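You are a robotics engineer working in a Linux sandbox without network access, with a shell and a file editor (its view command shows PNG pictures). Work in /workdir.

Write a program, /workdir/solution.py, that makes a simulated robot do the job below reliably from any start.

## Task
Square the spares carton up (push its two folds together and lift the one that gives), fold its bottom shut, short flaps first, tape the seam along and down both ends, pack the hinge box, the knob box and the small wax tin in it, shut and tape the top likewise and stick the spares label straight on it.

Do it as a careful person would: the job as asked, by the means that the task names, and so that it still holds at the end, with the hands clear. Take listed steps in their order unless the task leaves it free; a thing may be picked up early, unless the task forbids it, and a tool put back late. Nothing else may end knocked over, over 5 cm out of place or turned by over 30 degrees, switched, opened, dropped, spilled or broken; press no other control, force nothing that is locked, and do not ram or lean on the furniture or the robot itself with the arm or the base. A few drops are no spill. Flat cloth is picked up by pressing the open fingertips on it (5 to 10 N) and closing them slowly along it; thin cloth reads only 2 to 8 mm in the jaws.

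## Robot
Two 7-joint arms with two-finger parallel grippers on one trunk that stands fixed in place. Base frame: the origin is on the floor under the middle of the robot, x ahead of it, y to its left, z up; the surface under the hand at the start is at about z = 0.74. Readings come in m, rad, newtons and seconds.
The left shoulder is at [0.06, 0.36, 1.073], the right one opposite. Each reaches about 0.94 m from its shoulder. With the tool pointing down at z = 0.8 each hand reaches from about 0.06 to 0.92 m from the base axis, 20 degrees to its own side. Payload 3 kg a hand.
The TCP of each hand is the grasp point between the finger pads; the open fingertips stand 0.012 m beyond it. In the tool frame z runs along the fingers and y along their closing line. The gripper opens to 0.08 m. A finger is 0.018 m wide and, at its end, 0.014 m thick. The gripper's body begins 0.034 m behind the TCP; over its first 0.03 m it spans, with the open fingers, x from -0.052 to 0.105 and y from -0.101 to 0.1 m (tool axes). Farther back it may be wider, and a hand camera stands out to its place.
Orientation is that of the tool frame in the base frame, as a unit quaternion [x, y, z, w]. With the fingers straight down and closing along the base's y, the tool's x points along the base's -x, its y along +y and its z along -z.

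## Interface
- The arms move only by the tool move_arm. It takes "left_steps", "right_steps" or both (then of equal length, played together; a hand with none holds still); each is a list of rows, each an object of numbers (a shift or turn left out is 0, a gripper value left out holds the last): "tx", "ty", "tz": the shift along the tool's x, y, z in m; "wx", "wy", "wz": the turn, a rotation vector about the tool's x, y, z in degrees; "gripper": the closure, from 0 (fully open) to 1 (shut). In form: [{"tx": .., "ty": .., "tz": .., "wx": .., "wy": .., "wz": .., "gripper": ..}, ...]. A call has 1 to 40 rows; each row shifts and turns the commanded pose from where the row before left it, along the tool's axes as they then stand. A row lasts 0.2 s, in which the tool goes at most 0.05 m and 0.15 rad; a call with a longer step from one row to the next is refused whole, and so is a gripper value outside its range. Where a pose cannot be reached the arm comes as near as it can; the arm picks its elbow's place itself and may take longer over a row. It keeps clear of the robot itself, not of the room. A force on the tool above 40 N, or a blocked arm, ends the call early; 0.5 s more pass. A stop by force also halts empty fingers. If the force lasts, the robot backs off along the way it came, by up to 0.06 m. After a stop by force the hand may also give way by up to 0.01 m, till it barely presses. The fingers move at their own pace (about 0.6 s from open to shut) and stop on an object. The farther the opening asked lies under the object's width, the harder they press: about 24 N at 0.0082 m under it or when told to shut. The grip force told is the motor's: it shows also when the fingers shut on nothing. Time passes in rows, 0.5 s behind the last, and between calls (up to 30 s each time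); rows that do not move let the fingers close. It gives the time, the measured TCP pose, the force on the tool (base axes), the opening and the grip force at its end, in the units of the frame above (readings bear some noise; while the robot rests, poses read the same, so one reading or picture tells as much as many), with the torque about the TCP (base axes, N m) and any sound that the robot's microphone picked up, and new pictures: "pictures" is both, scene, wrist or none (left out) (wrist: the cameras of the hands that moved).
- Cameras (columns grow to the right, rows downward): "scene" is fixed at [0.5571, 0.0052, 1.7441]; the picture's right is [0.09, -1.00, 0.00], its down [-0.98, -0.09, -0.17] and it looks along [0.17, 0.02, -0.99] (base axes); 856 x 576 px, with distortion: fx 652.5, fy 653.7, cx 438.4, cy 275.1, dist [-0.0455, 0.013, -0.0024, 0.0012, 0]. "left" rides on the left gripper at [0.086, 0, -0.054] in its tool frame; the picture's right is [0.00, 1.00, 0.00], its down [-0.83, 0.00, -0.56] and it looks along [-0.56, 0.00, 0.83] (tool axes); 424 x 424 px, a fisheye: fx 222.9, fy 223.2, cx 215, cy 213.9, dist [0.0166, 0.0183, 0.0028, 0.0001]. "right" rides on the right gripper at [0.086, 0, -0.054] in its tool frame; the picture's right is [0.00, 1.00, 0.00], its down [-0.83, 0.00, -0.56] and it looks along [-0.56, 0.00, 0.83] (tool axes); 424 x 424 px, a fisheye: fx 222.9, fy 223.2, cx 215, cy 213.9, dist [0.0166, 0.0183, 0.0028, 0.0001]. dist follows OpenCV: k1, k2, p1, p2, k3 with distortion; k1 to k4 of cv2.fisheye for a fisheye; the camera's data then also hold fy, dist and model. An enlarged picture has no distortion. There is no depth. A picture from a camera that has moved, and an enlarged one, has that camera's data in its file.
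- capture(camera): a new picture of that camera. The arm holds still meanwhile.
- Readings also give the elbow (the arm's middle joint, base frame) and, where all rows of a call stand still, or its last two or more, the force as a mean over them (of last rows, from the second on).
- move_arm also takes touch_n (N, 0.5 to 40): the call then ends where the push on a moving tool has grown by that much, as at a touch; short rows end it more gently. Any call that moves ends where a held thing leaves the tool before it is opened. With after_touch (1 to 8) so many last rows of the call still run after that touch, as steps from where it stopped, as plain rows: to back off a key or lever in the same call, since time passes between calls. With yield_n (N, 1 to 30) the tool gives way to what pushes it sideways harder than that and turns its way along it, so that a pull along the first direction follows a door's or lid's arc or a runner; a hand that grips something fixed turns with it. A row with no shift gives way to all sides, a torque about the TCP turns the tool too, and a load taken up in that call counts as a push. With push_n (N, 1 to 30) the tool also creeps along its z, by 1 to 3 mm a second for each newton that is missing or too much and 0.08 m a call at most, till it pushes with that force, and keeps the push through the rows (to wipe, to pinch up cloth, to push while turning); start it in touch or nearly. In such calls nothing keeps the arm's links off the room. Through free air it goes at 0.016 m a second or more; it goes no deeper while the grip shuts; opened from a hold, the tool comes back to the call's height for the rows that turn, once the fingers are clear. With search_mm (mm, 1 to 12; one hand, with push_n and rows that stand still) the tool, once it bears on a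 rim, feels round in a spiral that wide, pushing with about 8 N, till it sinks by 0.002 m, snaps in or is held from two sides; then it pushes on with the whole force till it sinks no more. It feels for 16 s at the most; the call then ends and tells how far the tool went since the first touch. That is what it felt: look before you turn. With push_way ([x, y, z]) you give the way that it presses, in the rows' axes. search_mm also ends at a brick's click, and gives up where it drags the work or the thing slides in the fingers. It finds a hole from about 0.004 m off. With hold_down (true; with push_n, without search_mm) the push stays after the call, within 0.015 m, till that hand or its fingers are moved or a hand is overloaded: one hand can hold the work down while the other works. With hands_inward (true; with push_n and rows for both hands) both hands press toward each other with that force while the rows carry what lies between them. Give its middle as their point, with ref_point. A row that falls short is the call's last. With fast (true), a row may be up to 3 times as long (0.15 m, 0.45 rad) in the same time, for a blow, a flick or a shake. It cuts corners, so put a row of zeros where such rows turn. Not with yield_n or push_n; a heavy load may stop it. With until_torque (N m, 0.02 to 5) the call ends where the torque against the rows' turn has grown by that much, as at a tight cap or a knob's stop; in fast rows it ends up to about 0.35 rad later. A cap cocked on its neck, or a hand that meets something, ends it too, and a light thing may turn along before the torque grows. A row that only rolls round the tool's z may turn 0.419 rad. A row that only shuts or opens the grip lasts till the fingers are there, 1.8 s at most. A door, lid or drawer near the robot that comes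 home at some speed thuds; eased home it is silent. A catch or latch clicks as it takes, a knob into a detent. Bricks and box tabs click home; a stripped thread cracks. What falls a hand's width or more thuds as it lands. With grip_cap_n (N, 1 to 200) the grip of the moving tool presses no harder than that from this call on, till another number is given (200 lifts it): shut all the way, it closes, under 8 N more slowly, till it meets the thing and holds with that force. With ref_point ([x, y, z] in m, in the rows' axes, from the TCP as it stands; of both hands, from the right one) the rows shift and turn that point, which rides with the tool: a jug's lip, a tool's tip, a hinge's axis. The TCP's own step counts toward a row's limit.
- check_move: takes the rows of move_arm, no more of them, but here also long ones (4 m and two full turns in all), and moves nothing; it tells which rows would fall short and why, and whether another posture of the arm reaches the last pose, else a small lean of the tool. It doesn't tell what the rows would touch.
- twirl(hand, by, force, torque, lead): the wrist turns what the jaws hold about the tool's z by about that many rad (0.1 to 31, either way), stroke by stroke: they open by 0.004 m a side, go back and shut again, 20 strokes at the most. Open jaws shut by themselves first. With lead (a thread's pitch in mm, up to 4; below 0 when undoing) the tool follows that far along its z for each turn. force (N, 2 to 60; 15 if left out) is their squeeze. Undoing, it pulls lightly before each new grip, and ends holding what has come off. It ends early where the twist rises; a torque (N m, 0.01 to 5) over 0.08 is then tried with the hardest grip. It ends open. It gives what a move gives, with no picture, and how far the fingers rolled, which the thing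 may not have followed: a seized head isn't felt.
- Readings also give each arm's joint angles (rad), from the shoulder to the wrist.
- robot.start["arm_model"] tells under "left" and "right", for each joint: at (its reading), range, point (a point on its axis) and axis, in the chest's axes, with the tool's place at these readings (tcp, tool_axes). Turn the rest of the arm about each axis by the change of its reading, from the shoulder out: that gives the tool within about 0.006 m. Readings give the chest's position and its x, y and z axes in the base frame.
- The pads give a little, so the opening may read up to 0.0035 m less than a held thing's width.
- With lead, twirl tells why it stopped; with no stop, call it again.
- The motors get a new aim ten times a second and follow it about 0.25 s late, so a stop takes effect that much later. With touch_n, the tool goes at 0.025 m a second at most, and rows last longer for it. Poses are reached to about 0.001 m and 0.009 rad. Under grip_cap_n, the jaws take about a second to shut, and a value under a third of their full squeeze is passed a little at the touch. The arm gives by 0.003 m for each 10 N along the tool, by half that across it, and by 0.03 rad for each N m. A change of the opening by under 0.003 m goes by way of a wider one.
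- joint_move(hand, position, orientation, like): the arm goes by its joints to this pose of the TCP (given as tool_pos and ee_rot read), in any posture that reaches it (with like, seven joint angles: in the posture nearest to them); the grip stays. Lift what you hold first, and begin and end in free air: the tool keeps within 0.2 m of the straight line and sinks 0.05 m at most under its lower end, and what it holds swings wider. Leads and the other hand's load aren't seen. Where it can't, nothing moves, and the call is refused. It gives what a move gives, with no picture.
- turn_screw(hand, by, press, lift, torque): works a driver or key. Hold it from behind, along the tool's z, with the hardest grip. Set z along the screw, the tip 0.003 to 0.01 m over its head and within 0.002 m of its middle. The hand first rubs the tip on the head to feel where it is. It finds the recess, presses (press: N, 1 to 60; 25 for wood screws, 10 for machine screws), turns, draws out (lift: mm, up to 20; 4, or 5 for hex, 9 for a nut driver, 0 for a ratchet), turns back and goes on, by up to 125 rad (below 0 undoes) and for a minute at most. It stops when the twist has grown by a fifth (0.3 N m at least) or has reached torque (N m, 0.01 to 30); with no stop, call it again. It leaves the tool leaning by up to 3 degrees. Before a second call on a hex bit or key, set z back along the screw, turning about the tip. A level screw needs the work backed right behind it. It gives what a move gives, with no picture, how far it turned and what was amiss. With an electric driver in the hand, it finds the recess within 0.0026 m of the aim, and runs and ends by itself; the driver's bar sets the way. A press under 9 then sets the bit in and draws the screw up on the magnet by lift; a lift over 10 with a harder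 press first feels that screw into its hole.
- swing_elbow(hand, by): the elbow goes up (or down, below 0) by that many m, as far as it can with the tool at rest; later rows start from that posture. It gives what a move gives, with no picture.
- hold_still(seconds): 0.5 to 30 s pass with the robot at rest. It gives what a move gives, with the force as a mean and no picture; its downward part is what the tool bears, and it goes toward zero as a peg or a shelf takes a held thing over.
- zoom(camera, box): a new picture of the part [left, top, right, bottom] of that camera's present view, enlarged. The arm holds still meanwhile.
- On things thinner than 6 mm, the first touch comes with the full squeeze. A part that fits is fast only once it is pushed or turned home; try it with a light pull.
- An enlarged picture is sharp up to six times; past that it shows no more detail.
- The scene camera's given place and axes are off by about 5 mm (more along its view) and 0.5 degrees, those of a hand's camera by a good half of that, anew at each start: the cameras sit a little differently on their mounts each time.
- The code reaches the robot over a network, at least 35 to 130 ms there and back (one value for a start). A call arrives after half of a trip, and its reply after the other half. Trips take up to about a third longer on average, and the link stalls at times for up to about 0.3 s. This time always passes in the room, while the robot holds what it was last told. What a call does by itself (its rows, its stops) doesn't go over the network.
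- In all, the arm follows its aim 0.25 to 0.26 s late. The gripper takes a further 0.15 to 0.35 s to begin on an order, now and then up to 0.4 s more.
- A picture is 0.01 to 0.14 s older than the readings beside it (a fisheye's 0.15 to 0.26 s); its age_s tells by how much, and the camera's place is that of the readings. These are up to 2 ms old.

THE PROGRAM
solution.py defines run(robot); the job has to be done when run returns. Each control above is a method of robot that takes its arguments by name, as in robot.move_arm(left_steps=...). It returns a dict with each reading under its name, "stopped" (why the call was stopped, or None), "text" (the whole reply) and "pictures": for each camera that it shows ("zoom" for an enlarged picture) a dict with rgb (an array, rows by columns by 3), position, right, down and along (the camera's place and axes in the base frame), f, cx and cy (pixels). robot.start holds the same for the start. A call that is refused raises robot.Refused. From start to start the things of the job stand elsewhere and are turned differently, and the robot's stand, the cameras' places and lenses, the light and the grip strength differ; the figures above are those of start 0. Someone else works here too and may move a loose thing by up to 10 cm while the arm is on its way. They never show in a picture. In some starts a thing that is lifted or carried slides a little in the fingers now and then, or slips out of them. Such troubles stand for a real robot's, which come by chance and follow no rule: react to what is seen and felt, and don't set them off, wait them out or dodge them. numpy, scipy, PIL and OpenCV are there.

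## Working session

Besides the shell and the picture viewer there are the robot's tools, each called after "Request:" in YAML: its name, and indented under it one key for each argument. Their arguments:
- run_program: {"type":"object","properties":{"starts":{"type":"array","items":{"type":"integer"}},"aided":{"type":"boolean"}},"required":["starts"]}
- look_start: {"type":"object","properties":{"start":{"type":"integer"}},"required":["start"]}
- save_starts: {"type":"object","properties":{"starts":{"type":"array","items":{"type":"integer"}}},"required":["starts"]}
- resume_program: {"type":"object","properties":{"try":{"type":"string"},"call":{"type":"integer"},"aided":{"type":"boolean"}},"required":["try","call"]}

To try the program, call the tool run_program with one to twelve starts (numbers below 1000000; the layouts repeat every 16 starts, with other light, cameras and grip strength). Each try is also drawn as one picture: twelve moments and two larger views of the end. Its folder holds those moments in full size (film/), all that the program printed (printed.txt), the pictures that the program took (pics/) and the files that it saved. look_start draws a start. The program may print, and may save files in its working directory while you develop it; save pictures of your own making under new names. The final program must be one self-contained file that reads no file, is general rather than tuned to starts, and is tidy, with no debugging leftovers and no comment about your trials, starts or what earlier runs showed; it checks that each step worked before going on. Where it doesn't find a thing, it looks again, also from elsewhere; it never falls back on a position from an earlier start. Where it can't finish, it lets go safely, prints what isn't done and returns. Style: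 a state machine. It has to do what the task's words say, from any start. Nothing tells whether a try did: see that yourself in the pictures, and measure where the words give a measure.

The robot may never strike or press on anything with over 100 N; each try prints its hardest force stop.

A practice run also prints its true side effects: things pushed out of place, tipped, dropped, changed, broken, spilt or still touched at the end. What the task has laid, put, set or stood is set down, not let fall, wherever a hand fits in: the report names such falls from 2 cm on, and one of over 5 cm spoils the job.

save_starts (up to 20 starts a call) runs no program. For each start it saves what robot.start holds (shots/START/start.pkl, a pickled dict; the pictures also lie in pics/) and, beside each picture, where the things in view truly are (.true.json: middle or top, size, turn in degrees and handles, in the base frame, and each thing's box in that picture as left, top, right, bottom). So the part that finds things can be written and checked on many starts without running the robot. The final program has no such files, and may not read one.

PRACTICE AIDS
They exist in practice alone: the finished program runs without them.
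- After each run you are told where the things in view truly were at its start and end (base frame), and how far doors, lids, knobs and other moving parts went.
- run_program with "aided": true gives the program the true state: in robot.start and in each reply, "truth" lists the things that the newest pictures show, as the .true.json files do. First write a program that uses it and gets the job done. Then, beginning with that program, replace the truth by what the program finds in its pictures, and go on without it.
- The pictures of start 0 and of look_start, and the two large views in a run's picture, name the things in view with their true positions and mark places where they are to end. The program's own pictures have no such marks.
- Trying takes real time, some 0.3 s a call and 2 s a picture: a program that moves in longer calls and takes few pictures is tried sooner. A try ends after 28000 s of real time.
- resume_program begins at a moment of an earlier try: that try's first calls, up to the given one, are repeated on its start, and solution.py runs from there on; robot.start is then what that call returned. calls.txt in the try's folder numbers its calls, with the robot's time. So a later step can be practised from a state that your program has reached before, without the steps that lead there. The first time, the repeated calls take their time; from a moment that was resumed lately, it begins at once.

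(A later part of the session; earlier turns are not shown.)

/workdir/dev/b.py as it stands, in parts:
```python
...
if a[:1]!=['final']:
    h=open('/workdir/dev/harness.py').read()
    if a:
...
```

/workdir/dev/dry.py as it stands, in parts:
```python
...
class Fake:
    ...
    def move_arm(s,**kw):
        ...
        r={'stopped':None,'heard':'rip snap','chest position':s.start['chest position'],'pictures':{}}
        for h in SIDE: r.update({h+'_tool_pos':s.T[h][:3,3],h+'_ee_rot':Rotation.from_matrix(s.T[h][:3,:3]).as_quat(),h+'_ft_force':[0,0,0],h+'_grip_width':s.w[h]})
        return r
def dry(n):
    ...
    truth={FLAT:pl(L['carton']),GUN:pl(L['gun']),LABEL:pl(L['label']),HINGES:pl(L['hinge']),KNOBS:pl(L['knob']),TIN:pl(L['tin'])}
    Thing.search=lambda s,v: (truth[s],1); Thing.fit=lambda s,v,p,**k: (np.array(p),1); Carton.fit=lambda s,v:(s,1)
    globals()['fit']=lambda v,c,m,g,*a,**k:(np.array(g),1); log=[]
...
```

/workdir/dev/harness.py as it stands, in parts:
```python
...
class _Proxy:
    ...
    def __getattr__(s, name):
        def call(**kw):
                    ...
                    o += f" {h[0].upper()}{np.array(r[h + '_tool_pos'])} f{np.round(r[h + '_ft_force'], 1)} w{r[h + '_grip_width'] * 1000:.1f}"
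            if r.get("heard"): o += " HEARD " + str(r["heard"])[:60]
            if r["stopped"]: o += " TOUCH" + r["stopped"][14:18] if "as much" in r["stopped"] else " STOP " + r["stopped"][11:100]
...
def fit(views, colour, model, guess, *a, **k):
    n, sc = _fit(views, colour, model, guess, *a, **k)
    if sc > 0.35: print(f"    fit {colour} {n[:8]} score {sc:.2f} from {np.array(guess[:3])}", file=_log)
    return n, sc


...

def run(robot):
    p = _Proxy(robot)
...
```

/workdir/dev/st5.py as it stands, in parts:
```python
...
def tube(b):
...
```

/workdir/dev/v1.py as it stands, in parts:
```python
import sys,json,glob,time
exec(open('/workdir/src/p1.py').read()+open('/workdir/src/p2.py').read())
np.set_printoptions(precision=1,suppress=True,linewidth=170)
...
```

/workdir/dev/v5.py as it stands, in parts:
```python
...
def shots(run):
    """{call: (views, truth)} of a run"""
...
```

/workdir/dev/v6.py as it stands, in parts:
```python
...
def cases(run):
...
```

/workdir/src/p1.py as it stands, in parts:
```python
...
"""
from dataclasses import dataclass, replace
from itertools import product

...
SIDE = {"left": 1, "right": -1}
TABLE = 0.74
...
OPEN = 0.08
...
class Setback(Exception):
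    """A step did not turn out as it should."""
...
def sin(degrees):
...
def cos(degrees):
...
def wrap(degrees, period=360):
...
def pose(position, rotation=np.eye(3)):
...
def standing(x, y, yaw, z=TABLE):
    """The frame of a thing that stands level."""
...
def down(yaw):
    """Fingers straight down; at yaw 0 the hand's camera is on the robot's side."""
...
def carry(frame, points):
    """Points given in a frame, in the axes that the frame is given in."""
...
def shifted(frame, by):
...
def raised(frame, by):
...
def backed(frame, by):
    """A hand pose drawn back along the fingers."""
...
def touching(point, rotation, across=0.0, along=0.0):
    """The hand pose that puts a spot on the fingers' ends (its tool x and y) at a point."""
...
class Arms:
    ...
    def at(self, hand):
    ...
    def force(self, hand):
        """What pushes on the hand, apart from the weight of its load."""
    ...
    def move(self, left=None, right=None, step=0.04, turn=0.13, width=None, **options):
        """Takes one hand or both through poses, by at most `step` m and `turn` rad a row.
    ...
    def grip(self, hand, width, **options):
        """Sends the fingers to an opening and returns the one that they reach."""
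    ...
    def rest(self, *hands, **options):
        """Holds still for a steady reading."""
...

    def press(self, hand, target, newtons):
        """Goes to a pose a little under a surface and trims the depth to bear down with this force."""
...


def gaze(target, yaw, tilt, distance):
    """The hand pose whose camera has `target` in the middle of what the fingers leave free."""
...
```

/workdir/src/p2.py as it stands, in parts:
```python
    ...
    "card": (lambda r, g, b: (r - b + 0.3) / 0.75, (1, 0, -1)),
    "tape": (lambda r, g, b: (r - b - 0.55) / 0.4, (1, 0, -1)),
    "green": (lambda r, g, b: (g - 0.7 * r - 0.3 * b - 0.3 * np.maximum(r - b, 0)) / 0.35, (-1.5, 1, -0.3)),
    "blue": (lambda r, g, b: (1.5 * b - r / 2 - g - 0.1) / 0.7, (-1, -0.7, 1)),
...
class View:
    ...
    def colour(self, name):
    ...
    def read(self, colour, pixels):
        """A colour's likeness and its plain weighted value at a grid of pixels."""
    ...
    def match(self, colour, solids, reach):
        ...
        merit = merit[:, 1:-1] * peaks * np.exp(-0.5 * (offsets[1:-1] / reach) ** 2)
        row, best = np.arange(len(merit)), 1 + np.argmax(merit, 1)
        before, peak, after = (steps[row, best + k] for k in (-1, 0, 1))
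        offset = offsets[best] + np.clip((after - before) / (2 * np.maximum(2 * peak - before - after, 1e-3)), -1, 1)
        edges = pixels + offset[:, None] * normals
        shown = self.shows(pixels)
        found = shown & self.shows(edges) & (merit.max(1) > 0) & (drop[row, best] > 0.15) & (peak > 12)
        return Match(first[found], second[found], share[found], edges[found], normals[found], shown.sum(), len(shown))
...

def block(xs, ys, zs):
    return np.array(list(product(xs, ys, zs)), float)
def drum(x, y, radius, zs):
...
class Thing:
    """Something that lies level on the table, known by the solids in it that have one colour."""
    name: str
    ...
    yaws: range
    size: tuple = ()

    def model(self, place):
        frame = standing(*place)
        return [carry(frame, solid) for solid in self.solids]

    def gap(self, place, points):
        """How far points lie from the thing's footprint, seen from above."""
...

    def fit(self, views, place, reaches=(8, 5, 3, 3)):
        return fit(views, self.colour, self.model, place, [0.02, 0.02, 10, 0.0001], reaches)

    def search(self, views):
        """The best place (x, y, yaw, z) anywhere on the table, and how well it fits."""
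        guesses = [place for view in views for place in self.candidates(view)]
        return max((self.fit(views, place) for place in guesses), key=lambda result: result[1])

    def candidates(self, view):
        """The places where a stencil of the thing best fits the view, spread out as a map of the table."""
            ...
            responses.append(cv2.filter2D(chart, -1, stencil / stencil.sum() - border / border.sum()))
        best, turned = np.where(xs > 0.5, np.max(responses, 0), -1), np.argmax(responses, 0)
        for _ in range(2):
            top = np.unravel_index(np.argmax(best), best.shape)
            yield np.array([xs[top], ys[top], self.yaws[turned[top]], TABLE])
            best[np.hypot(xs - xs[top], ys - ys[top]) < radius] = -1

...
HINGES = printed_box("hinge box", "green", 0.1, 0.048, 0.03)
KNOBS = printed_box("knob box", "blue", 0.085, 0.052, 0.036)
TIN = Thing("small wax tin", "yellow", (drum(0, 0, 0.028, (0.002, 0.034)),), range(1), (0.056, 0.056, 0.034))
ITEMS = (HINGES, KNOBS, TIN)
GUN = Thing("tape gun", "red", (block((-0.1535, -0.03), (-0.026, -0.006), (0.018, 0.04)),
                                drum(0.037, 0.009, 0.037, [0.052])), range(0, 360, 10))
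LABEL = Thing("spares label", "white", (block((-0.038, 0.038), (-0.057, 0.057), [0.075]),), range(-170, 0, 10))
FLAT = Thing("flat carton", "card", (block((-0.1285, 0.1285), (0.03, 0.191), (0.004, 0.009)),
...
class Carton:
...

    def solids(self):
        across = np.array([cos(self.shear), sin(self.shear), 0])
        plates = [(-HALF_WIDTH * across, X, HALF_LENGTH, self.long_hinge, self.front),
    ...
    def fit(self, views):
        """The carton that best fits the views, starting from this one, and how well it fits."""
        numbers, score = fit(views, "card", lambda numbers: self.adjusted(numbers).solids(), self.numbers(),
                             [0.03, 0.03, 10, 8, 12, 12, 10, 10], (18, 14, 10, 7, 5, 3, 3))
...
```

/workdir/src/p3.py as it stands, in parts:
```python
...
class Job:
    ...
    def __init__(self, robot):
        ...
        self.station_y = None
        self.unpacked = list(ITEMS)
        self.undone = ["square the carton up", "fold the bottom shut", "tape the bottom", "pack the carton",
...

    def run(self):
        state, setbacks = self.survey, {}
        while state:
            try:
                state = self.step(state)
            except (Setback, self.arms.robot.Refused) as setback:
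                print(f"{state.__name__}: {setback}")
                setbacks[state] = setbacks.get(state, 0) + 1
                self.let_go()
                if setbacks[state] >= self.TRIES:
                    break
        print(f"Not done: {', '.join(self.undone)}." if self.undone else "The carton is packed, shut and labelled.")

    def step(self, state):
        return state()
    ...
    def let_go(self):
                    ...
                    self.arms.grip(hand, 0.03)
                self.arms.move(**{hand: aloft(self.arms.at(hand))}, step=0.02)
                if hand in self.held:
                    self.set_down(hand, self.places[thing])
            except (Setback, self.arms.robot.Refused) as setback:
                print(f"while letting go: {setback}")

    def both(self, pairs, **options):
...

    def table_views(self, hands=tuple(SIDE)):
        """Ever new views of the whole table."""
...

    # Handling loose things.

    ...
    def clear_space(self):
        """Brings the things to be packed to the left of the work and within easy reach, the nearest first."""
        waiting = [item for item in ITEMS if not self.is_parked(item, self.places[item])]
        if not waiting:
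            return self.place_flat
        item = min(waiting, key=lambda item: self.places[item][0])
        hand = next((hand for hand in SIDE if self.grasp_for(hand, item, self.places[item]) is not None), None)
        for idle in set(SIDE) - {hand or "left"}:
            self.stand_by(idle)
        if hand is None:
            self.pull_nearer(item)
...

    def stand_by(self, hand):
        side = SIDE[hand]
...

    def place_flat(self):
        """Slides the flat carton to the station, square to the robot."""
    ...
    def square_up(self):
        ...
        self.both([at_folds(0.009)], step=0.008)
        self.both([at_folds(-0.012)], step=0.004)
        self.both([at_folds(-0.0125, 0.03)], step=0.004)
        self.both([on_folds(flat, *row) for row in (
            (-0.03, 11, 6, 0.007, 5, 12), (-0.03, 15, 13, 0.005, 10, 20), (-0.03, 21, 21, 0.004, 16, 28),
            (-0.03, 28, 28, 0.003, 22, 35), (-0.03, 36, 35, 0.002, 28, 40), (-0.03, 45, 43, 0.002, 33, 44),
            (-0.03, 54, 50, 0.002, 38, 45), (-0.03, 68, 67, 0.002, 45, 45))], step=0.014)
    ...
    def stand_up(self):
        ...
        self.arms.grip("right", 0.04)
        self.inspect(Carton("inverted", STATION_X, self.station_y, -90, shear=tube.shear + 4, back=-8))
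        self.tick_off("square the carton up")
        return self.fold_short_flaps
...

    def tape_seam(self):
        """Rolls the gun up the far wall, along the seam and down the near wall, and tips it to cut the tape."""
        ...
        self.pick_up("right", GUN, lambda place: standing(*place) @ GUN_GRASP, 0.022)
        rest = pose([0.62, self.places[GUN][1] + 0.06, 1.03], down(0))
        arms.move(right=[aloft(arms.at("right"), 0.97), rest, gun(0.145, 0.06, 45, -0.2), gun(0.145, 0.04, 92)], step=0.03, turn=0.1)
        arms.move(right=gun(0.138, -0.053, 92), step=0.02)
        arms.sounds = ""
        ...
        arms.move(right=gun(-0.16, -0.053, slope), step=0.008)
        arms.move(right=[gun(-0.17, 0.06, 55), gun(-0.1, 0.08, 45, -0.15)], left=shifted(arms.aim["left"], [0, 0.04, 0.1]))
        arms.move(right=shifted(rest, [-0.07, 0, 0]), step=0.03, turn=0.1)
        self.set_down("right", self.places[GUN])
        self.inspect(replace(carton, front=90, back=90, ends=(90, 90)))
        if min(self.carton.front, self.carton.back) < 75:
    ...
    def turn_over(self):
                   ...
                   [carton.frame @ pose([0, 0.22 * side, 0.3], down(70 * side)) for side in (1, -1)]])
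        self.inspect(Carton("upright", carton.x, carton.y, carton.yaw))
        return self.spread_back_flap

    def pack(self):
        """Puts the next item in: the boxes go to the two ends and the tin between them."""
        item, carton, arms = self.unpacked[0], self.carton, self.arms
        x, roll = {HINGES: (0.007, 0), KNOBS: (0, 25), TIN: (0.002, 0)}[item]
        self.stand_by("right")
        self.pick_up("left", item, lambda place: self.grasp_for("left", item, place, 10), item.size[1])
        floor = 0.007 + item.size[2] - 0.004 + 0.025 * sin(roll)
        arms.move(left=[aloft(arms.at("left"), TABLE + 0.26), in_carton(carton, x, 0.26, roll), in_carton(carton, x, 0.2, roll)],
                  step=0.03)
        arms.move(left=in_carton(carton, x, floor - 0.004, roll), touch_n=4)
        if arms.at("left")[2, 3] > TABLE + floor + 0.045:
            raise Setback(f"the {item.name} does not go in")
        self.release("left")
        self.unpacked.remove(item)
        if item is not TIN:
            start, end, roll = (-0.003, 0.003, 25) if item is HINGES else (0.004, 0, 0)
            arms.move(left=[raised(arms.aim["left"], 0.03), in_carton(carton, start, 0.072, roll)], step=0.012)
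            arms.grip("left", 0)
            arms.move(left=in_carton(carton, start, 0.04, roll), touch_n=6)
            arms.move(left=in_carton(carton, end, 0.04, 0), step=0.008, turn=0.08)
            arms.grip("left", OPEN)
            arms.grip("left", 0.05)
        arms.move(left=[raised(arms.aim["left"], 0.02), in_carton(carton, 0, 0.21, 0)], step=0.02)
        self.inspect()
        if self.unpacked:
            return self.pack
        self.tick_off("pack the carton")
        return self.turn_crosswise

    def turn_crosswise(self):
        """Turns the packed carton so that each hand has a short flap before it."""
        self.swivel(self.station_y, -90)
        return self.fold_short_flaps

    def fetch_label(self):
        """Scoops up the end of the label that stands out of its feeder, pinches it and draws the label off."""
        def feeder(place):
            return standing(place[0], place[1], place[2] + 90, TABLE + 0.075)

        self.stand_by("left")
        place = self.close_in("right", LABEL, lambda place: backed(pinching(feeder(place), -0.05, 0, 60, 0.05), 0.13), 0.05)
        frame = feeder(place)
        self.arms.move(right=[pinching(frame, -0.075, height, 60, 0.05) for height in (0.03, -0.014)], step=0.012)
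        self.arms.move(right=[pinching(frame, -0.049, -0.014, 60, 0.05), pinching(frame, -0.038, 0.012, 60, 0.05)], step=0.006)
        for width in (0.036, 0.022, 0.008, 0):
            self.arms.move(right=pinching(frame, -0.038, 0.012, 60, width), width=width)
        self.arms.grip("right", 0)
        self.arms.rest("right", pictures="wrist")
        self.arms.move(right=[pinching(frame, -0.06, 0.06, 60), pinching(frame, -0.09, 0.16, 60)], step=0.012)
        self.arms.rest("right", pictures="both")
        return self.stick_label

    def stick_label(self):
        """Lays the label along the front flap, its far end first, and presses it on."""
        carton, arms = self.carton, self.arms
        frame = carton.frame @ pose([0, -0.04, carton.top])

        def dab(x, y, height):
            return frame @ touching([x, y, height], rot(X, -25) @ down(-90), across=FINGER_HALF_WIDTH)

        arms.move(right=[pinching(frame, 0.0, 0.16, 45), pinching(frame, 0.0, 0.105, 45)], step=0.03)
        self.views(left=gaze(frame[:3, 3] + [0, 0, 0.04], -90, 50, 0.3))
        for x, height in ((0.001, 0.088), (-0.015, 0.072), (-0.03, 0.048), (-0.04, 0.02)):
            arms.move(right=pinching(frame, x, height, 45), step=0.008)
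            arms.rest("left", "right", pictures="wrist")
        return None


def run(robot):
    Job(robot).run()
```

View /workdir/pics/m.png

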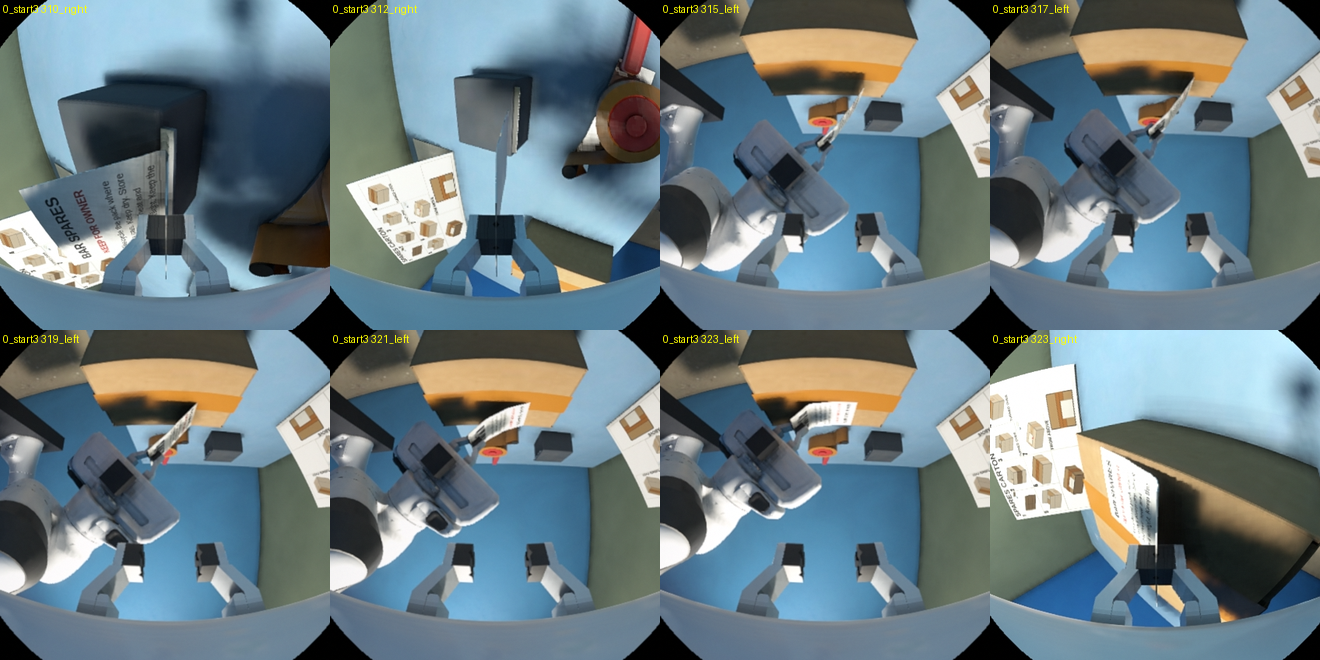

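```bash
cd /workdir
python3 - <<'E'
def sub(s,a,b,cnt=1):
    assert s.count(a)>=1,a
    return s.replace(a,b)
def between(s,a,b): return s[s.index(a):s.index(b,s.index(a))]
s=open('src/p1.py').read()
s=sub(s,'''    def press(self, hand, target, newtons):''','''    def lift_elbow(self, hand):
        """Over many moves the elbow creeps out toward the side wall; in free air, this brings it back on top."""
        joints = list(self.reply[f"{hand}_joint angles"])
        if abs(joints[2]) > 0.25:
            joints[0], joints[2] = joints[0] + joints[2] * np.cos(joints[1]), 0.0
            self.reply = self.robot.joint_move(hand=hand, position=list(self.reply[f"{hand}_tool_pos"]),
                                               orientation=list(self.reply[f"{hand}_ee_rot"]), like=joints)
            self.aim[hand] = self.at(hand)

    def press(self, hand, target, newtons):''')
open('src/p1.py','w').write(s)

s=open('src/p2.py').read()
s=sub(s,'''    "tape": (lambda r, g, b: (r - b - 0.55) / 0.4, (1, 0, -1)),
''','''    "shaded card": (lambda r, g, b: (r - b + 0.35) / 0.6 + np.clip(5 - b, 0, 1) / 2, (1, 0, -1)),
''')
s=sub(s,'fit(views, "card", lambda numbers','fit(views, "shaded card", lambda numbers')
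s=sub(s,'''    size: tuple = ()

    def model(self, place):
        frame = standing(*place)
        return [carry(frame, solid) for solid in self.solids]
''','''    size: tuple = ()
    in_shade: tuple = ()

    def model(self, place, shaded=False):
        frame = standing(*place)
        return [carry(frame, solid) for solid in (self.in_shade if shaded else self.solids)]
''')
s=sub(s,'''    """Something that lies level on the table, known by the solids in it that have one colour."""''',
'''    """Something that lies level, known by the solids in it that have one colour (`in_shade`: if its sides are dark)."""''')
s=sub(s,between(s,"    def fit(self, views, place, reaches","    def search"),'''    def fit(self, views, place):
        """The place near this one that best fits the views, and how well it fits."""
        return best(fit(views, self.colour, partial(self.model, shaded=shaded), place, [0.02, 0.02, 10, 0.0001], (8, 5, 3, 3))
                    for shaded in {False, bool(self.in_shade)})

''')
s=sub(s,'''        guesses = [place for view in views for place in self.candidates(view)]
        return max((self.fit(views, place) for place in guesses), key=lambda result: result[1])
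''','''        return best(self.fit(views, place) for view in views for place in self.candidates(view))
''')
s=sub(s,'''def block(xs, ys, zs):''','''def best(fits):
    return max(fits, key=lambda result: result[1])


def block(xs, ys, zs):''')
s=sub(s,'''        row, best = np.arange(len(merit)), 1 + np.argmax(merit, 1)
        before, peak, after = (steps[row, best + k] for k in (-1, 0, 1))
        offset = offsets[best] +''','''        row, top = np.arange(len(merit)), 1 + np.argmax(merit, 1)
        before, peak, after = (steps[row, top + k] for k in (-1, 0, 1))
        offset = offsets[top] +''')
s=sub(s,"drop[row, best]","drop[row, top]")
s=sub(s,'''        best, turned = np.where''','''        response, turned = np.where''')
s=sub(s,"np.argmax(best), best.shape","np.argmax(response), response.shape")
s=sub(s,"            best[np.hypot","            response[np.hypot")
s=sub(s,'''range(1), (0.056, 0.056, 0.034))''','''range(1), (0.056, 0.056, 0.034),
            in_shade=(drum(0, 0, 0.028, [0.033]),))''')
s=sub(s,'''LABEL = Thing("spares label", "white", (block((-0.038, 0.038), (-0.057, 0.057), [0.075]),), range(-170, 0, 10))''',
'''FEEDER_HEIGHT = 0.075
LABEL = Thing("spares label", "white", (block((-0.038, 0.038), (-0.057, 0.057), [FEEDER_HEIGHT]),), range(-170, 0, 10))''')
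open('src/p2.py','w').write(s)
s=open('src/p1.py').read()
s=sub(s,"from itertools import product","from functools import partial\nfrom itertools import product")
open('src/p1.py','w').write(s)

s=open('src/p3.py').read()
s=sub(s,between(s,"    def run(self):","    def step(self"),'''    def run(self):
        state, setbacks = self.survey, Counter()
        while state:
            try:
                state = self.step(state)
            except (Setback, self.arms.robot.Refused) as setback:
                print(f"{state.__name__}: {setback}")
                setbacks[state] += 1
                self.let_go()
                state = self.take_stock if setbacks[state] < self.TRIES else None
        print(f"Not done: {', '.join(self.undone)}." if self.undone else "The carton is packed, shut and labelled.")

''')
s=sub(s,'''                self.arms.move(**{hand: aloft(self.arms.at(hand))}, step=0.02)
                if hand in self.held:
                    self.set_down(hand, self.places[thing])
''','''                self.arms.move(**{hand: aloft(self.arms.at(hand))}, step=0.02)
                if hand in self.held and thing is GUN:
                    self.put_gun_back()
                elif hand in self.held:
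                    self.set_down(hand, self.places[thing])
''')
s=sub(s,between(s,"    def table_views(self","    # Handling loose things."),'''    def table_views(self):
        """Ever new views of the whole table."""
        for x, y, yaw in ((0.72, 0.26, 0), (0.78, 0.42, -25), (0.78, 0.13, 0)):
            yield self.views(**{hand: [aloft(self.arms.at(hand)), gaze([x, y * side, TABLE], yaw * side, 12, 0.47)]
                                for hand, side in SIDE.items()})

    def locate(self, thing, views):
        """Looks for a thing in some views, first where it was, and notes its place. Returns whether it was seen."""
        place, score = thing.fit(views, self.places[thing]) if thing in self.places else (None, 0)
        if score < 0.65:
            place, score = best([thing.search(views), (place, score)])
        if thing in ITEMS and not self.carton and FLAT in self.places and FLAT.gap(self.places[FLAT], place) == 0:
            place, score = thing.fit(views, [*place[:3], TABLE + FLAT.size[2]])
        if score > 0.45:
            self.places[thing] = place
        return score > 0.45

    def find(self, things):
        """Searches the table for things, from more places if need be. Returns the first views."""
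        first = None
        for views in self.table_views():
            first = first or views
            things = [thing for thing in things if not self.locate(thing, views)]
            if not things:
                return first
        raise Setback(f"the {things[0].name} is not to be seen")

    def close_in(self, hand, thing, look_from, width):
        """Looks at a thing from close by till it is seen to lie where the hand is aimed."""
        for _ in range(4):
            expected = self.places[thing]
            spot = look_from(expected)
            way = [aloft(spot, min(self.arms.at(hand)[2, 3], TRAVEL_Z)), spot]
            if not self.locate(thing, self.views(**{hand: way}, width=width)):
                break
            if np.linalg.norm(self.places[thing][:2] - expected[:2]) < 0.012:
                return self.places[thing]
        raise Setback(f"the {thing.name} is not where it was")

    def inspect(self, *expected):
        """Looks at the opened carton with both cameras and sees whether it is as expected or as it was."""
        guesses = [*expected, *filter(None, [self.carton])]
        middle = [guesses[0].x, guesses[0].y, TABLE + 0.7 * guesses[0].long_hinge]
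        for swing in (60, 35):
            views = self.views(**{hand: [aloft(self.arms.at(hand)), gaze(middle, -swing * side, 27, 0.42)]
                                  for hand, side in SIDE.items()})
            for hand in SIDE:
                self.arms.lift_elbow(hand)
            carton, score = best(guess.fit(views) for guess in guesses)
            for guess, x, y in product(guesses[:2], (0, -0.06, 0.06), (0, -0.06, 0.06)):
                if score < 0.65:
                    carton, score = best([(carton, score), replace(guess, x=guess.x + x, y=guess.y + y).fit(views)])
            moved = (replace(guess, x=carton.x, y=carton.y, yaw=carton.yaw) for guess in guesses)
            carton, score = best([(carton, score), *(guess.fit(views) for guess in moved)])
            if score > 0.5:
                self.carton = carton
                return views
        raise Setback("the carton is not as it should be")

''')
s=sub(s,between(s,"        waiting = [item for item in ITEMS if","        if hand is None:"),'''        waiting = [item for item in ITEMS if not self.is_parked(item, self.places[item])]
        if not waiting:
            return self.place_flat
        item = min(waiting, key=lambda item: self.places[item][0])
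        hand = next((hand for hand in SIDE if self.grasp_for(hand, item, self.places[item]) is not None), None)
        self.stand_by(*SIDE)
''')
s=sub(s,between(s,"    def stand_by(self, hand):","    def place_flat(self):"),'''    def stand_by(self, *hands):
        """Takes hands up and out of the way."""
        self.arms.move(**{hand: [aloft(self.arms.at(hand), TABLE + 0.2),
                                 pose([0.55, self.station_y + 0.33 * SIDE[hand], 1.1], down(-50 * SIDE[hand]))]
                          for hand in hands})
        for hand in hands:
            self.arms.lift_elbow(hand)

    def look_at_flat(self):
        x, y = self.places[FLAT][:2]
        views = self.views(**{hand: [aloft(self.arms.at(hand), TABLE + 0.2), gaze([x, y + 0.12 * side, TABLE], 0, 8, 0.34)]
                              for hand, side in SIDE.items()})
        for hand in SIDE:
            self.arms.lift_elbow(hand)
        if not self.locate(FLAT, views):
            self.find([FLAT])
        return self.places[FLAT]

''')
s=sub(s,'''        self.both([at_folds(-0.012)], step=0.004)
''','''        self.both([at_folds(-0.012)], step=0.004)
        if min(side * self.arms.force(hand)[1] for hand, side in SIDE.items()) < 8:
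            self.both([at_folds(0.012)], step=0.008)
            raise Setback("the fingers missed the folds")
''')
s=sub(s,'''Carton("inverted", STATION_X, self.station_y, -90, shear=tube.shear + 4, back=-8))
''','''Carton("inverted", STATION_X + 0.025, self.station_y + 0.02, -95, shear=tube.shear, back=-8))
        if self.carton.posture != "inverted":
            raise Setback("the tube did not stand up")
''')
s=sub(s,'''        rest = pose([0.62, self.places[GUN][1] + 0.06, 1.03], down(0))
        arms.move(right=[aloft(arms.at("right"), 0.97), rest, gun(0.145, 0.06, 45, -0.2), gun(0.145, 0.04, 92)], step=0.03, turn=0.1)
''','''        arms.move(right=[aloft(arms.at("right"), 0.97), self.over_gun_place(), gun(0.145, 0.06, 45, -0.2), gun(0.145, 0.04, 92)],
                  step=0.03, turn=0.1)
''')
s=sub(s,'''        arms.move(right=[gun(-0.17, 0.06, 55), gun(-0.1, 0.08, 45, -0.15)], left=shifted(arms.aim["left"], [0, 0.04, 0.1]))
        arms.move(right=shifted(rest, [-0.07, 0, 0]), step=0.03, turn=0.1)
        self.set_down("right", self.places[GUN])
        self.inspect(replace(carton, front=90''','''        arms.move(right=gun(-0.16, 0.06, 55), left=shifted(arms.aim["left"], [0, 0.04, 0.1]))
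        self.put_gun_back()
        self.inspect(replace(carton, front=90''')
s=sub(s,'''    def tape_seam(self):''','''    def over_gun_place(self):
        return pose([0.6, self.places[GUN][1] + 0.06, 1.03], down(0))

    def put_gun_back(self):
        if self.arms.at("right")[2, 2] > -0.5:
            self.arms.move(right=with_gun(self.carton, -0.04, 0.08, 45, -0.12), step=0.03, turn=0.1)
            self.arms.move(right=self.over_gun_place(), step=0.03, turn=0.1)
        self.set_down("right", self.places[GUN])

    def tape_seam(self):''')
s=sub(s,'''        self.inspect(Carton("upright", carton.x, carton.y, carton.yaw))
''','''        self.inspect(Carton("upright", carton.x, carton.y, carton.yaw))
        if self.carton.posture != "upright":
            raise Setback("the carton did not turn over")
''')
s=sub(s,between(s,"    def pack(self):","    def turn_crosswise"),'''    def pack(self):
        """Puts the next item on the carton's floor: the boxes go to the two ends and the tin between them."""
        item, carton, arms = self.unpacked[0], self.carton, self.arms
        x, roll = {KNOBS: (0, 25), HINGES: (0.005, -10), TIN: (0, 0)}[item]
        self.stand_by("right")
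        self.pick_up("left", item, lambda place: self.grasp_for("left", item, place, 10), item.size[1])
        floor = item.size[2] + 0.025 * abs(sin(roll))
        arms.move(left=[aloft(arms.at("left"), TABLE + 0.26), in_carton(carton, x, 0.26, roll), in_carton(carton, x, 0.2, roll)],
                  step=0.03)
        arms.move(left=in_carton(carton, x, floor - 0.004, roll), touch_n=4)
        if arms.at("left")[2, 3] > TABLE + floor + 0.045:
            raise Setback(f"the {item.name} does not go in")
        self.release("left")
        self.unpacked.remove(item)
        if item is not TIN:
            self.push_to_end(0 if item is KNOBS else 22)
        arms.move(left=[raised(arms.at("left"), 0.02), in_carton(carton, 0, 0.21, 0)], step=0.02)
        self.inspect()
        if self.unpacked:
            return self.pack
        self.tick_off("pack the carton")
        return self.turn_crosswise

    def push_to_end(self, roll):
        """Gets the shut fingers down beside the box just packed and opens them in the middle of the carton."""
        carton, arms = self.carton, self.arms
        arms.move(left=[raised(arms.at("left"), 0.03), in_carton(carton, 0, 0.072, roll)], step=0.012)
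        arms.grip("left", 0)
        if arms.move(left=in_carton(carton, 0, 0.036, roll), touch_n=6) and arms.at("left")[2, 3] > TABLE + 0.044:
            return
        if not arms.move(left=in_carton(carton, 0, 0.036, 0), touch_n=10):
            arms.grip("left", OPEN)
            arms.grip("left", 0.05)

''')
s=sub(s,between(s,"    def fetch_label(self):","def run(robot)"),'''    def fetch_label(self):
        """Scoops up the end of the label that stands out of its feeder, pinches it and draws the label off."""
        def hand(place, x, height, width=0.05):
            return pinching(standing(*place[:2], place[2] + 90, TABLE + FEEDER_HEIGHT), x, height, 60, width)

        self.stand_by("left")
        place = self.close_in("right", LABEL, lambda place: backed(hand(place, -0.05, 0), 0.13), 0.05)
        self.arms.move(right=[hand(place, -0.075, height) for height in (0.03, -0.014)], step=0.012)
        self.arms.move(right=[hand(place, -0.049, -0.014), hand(place, -0.039, 0.014)], step=0.006)
        for width in (0.036, 0.022, 0.008, 0):
            self.arms.move(right=hand(place, -0.039, 0.014, width), width=width)
        self.arms.move(right=hand(place, -0.06, 0.06, 0), step=0.012)
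        if LABEL.fit(self.views(right=hand(place, -0.09, 0.16, 0)), place)[1] > 0.6:
            raise Setback("the label stayed in its feeder")
        return self.stick_label

    def stick_label(self):
        """Lays the label along the front flap, its far end first, and presses it on from there."""
        carton, arms = self.carton, self.arms
        frame = carton.frame @ pose([0, -HALF_WIDTH / 2, carton.top])
        arms.move(right=[pinching(frame, -0.002, height, 45) for height in (0.16, 0.1)], step=0.03)
        self.views(left=gaze(frame[:3, 3] + [0, 0, 0.04], -90, 50, 0.3))
        arms.move(right=[pinching(frame, x, height, 45) for x, height in (
            (-0.002, 0.076), (-0.008, 0.07), (-0.022, 0.048), (-0.032, 0.02))], step=0.006)
        arms.rest("left", "right", pictures="wrist")
        for width in (0.012, 0.024):
            arms.move(right=pinching(frame, -0.032, 0.02, 45, width), width=width)
        arms.rest("left", "right", pictures="wrist")
        arms.move(right=pinching(frame, -0.06, 0.016, 45, 0.024), step=0.004)
        arms.rest("left", "right", pictures="wrist")
        arms.move(right=pinching(frame, -0.09, 0.016, 45, 0.024), step=0.006)
        arms.rest("left", "right", pictures="wrist")
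        arms.move(right=pinching(frame, -0.11, 0.06, 45, 0.024), step=0.012)
        self.stand_by("left")
        return self.press_label

    def press_label(self):
        carton, arms = self.carton, self.arms
        frame = carton.frame @ pose([0, -HALF_WIDTH / 2, carton.top])

        def dab(x, height):
            return frame @ touching([x, 0, height], down(0))

        arms.move(right=[dab(-0.03, 0.08), dab(0.048, 0.03)], width=0.03)
        for x in np.linspace(0.048, -0.048, 7):
            arms.move(right=[dab(x, 0.012), dab(x, -0.004)], step=0.006)
            arms.move(right=dab(x, 0.012), step=0.01)
        views = self.inspect()
        middle = carry(self.carton.frame, [0, -HALF_WIDTH / 2, self.carton.top])
        place, score = LABEL.fit(views, [*middle[:2], self.carton.yaw - 90, middle[2] - FEEDER_HEIGHT])
        if score < 0.4 or abs(wrap(place[2] - self.carton.yaw + 90)) > 8:
            raise Setback("the label is not seen to sit straight")
        self.tick_off("stick the label on")
        self.stand_by(*SIDE)
        return None

    def take_stock(self):
        """After a setback: finds the loose things again, sees how far the carton has got and goes on from there."""
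        if self.station_y is None:
            return self.survey
        self.find([GUN, *self.unpacked])
        if self.carton is None:
            x, y, yaw, _ = self.places[FLAT]
            try:
                self.inspect(Carton("lying", x, y - 0.03, yaw, shear=55))
            except Setback:
                self.find([FLAT])
                return self.clear_space
        else:
            self.inspect(*self.carton.sequels())
        carton = self.carton
        upright = carton.posture == "upright"
        if carton.posture == "lying":
            return self.stand_up
        self.tick_off("square the carton up")
        if min(carton.front, carton.back) > 75:
            return self.fetch_label if upright else self.turn_over
        if min(carton.front, carton.back) > 30:
            return self.tape_seam
        if upright and self.unpacked:
            return self.pack if carton.back < -15 else self.spread_back_flap
        return self.turn_lengthwise if min(carton.ends) > 40 else self.turn_crosswise


''')
s=sub(s,'''        """Turns the packed carton so that each hand has a short flap before it."""
        self.swivel(self.station_y, -90)''','''        """Turns the carton so that each hand has a short flap before it."""
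        if abs(self.carton.yaw + 90) > 20:
            self.swivel(self.station_y, -90)''')
s=sub(s,"self.unpacked = list(ITEMS)","self.unpacked = [KNOBS, HINGES, TIN]")
open('src/p3.py','w').write(s)
s=open('src/p1.py').read()
s=sub(s,"from dataclasses import","from collections import Counter\nfrom dataclasses import")
open('src/p1.py','w').write(s)
s=open('src/p2.py').read()
s=sub(s,'''    def solids(self):
        across''','''    def sequels(self):
        """This carton and what the next step, or part of it, may have made of it."""
        if self.posture == "lying":
            return [self, Carton("inverted", self.x + 0.01, self.y + 0.05, self.yaw - 95, self.shear)]
        folded = [replace(self, shear=90, front=front, back=back, ends=(ends, ends))
                  for front, back, ends in ((0, -29, 67), (0, -8, 67), (45, 45, 87), (90, 90, 90))]
        turned = [replace(self, yaw=yaw) for yaw in (0, -45, -90)]
        return [self, *folded, *turned, Carton("upright", self.x, self.y, self.yaw)]

    def solids(self):
        across''')
open('src/p2.py','w').write(s)
s=open('dev/harness.py').read()
s=s.replace('''            if r.get("heard"):''','''            if name == "joint_move": o += f" JM {np.round(kw['like'], 1)} -> {np.round(r[kw['hand'] + '_joint angles'], 1)}"
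            if r.get("heard"):''').replace('if sc > 0.35:','if sc > 0.45:')
open('dev/harness.py','w').write(s)
s=open('dev/dry.py').read()
s=s.replace("r.update({h+'_tool_pos'","r.update({h+'_joint angles':[0]*7,h+'_tool_pos'").replace("h+'_ft_force':[0,0,0]","h+'_ft_force':[0,10*SIDE[h]*(s.state=='square_up'),0]").replace("(np.array(p),1); Carton","(np.array(p),0 if s is LABEL and R.w['right']<.01 else 1); Carton")
open('dev/dry.py','w').write(s)
E
python3 dev/b.py; cd dev; python3 dry.py 3 & python3 dry.py 7; wait; python3 - <<'E'
from v5 import *
A=shots('030_start0'); B=shots('030_start3')
for S,n,p in ((A,31,[.837,-.104,0,.74]),(B,172,[.67,.38,0,.74]),(B,9,[.757,.183,0,.74]),(B,2,[.757,.183,0,.74])):
    q,s=TIN.fit(S[n][0],p); print(q*1000,s,S[n][1]['small wax tin']['centre'])
E
```

```text
The carton is packed, shut and labelled.
3 ys -0.05 t 641 l:smal lean0 ->(0.67,0.38) room44
The carton is packed, shut and labelled.
7 ys 0.07 t 648 l:knob lean0 ->(0.70,0.53) room42
[ 837.6 -103.3   39.3  740. ] 0.6885245901639344 [0.837, -0.102, 0.757]
[670.1 377.9 582.5 740. ] 0.7538461538461538 [0.671, 0.378, 0.757]
[757.6 182.4 947.  740. ] 0.9384615384615385 [0.757, 0.182, 0.757]
[757.4 182.7  88.6 740. ] 0.8301886792452831 [0.757, 0.182, 0.757]
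```

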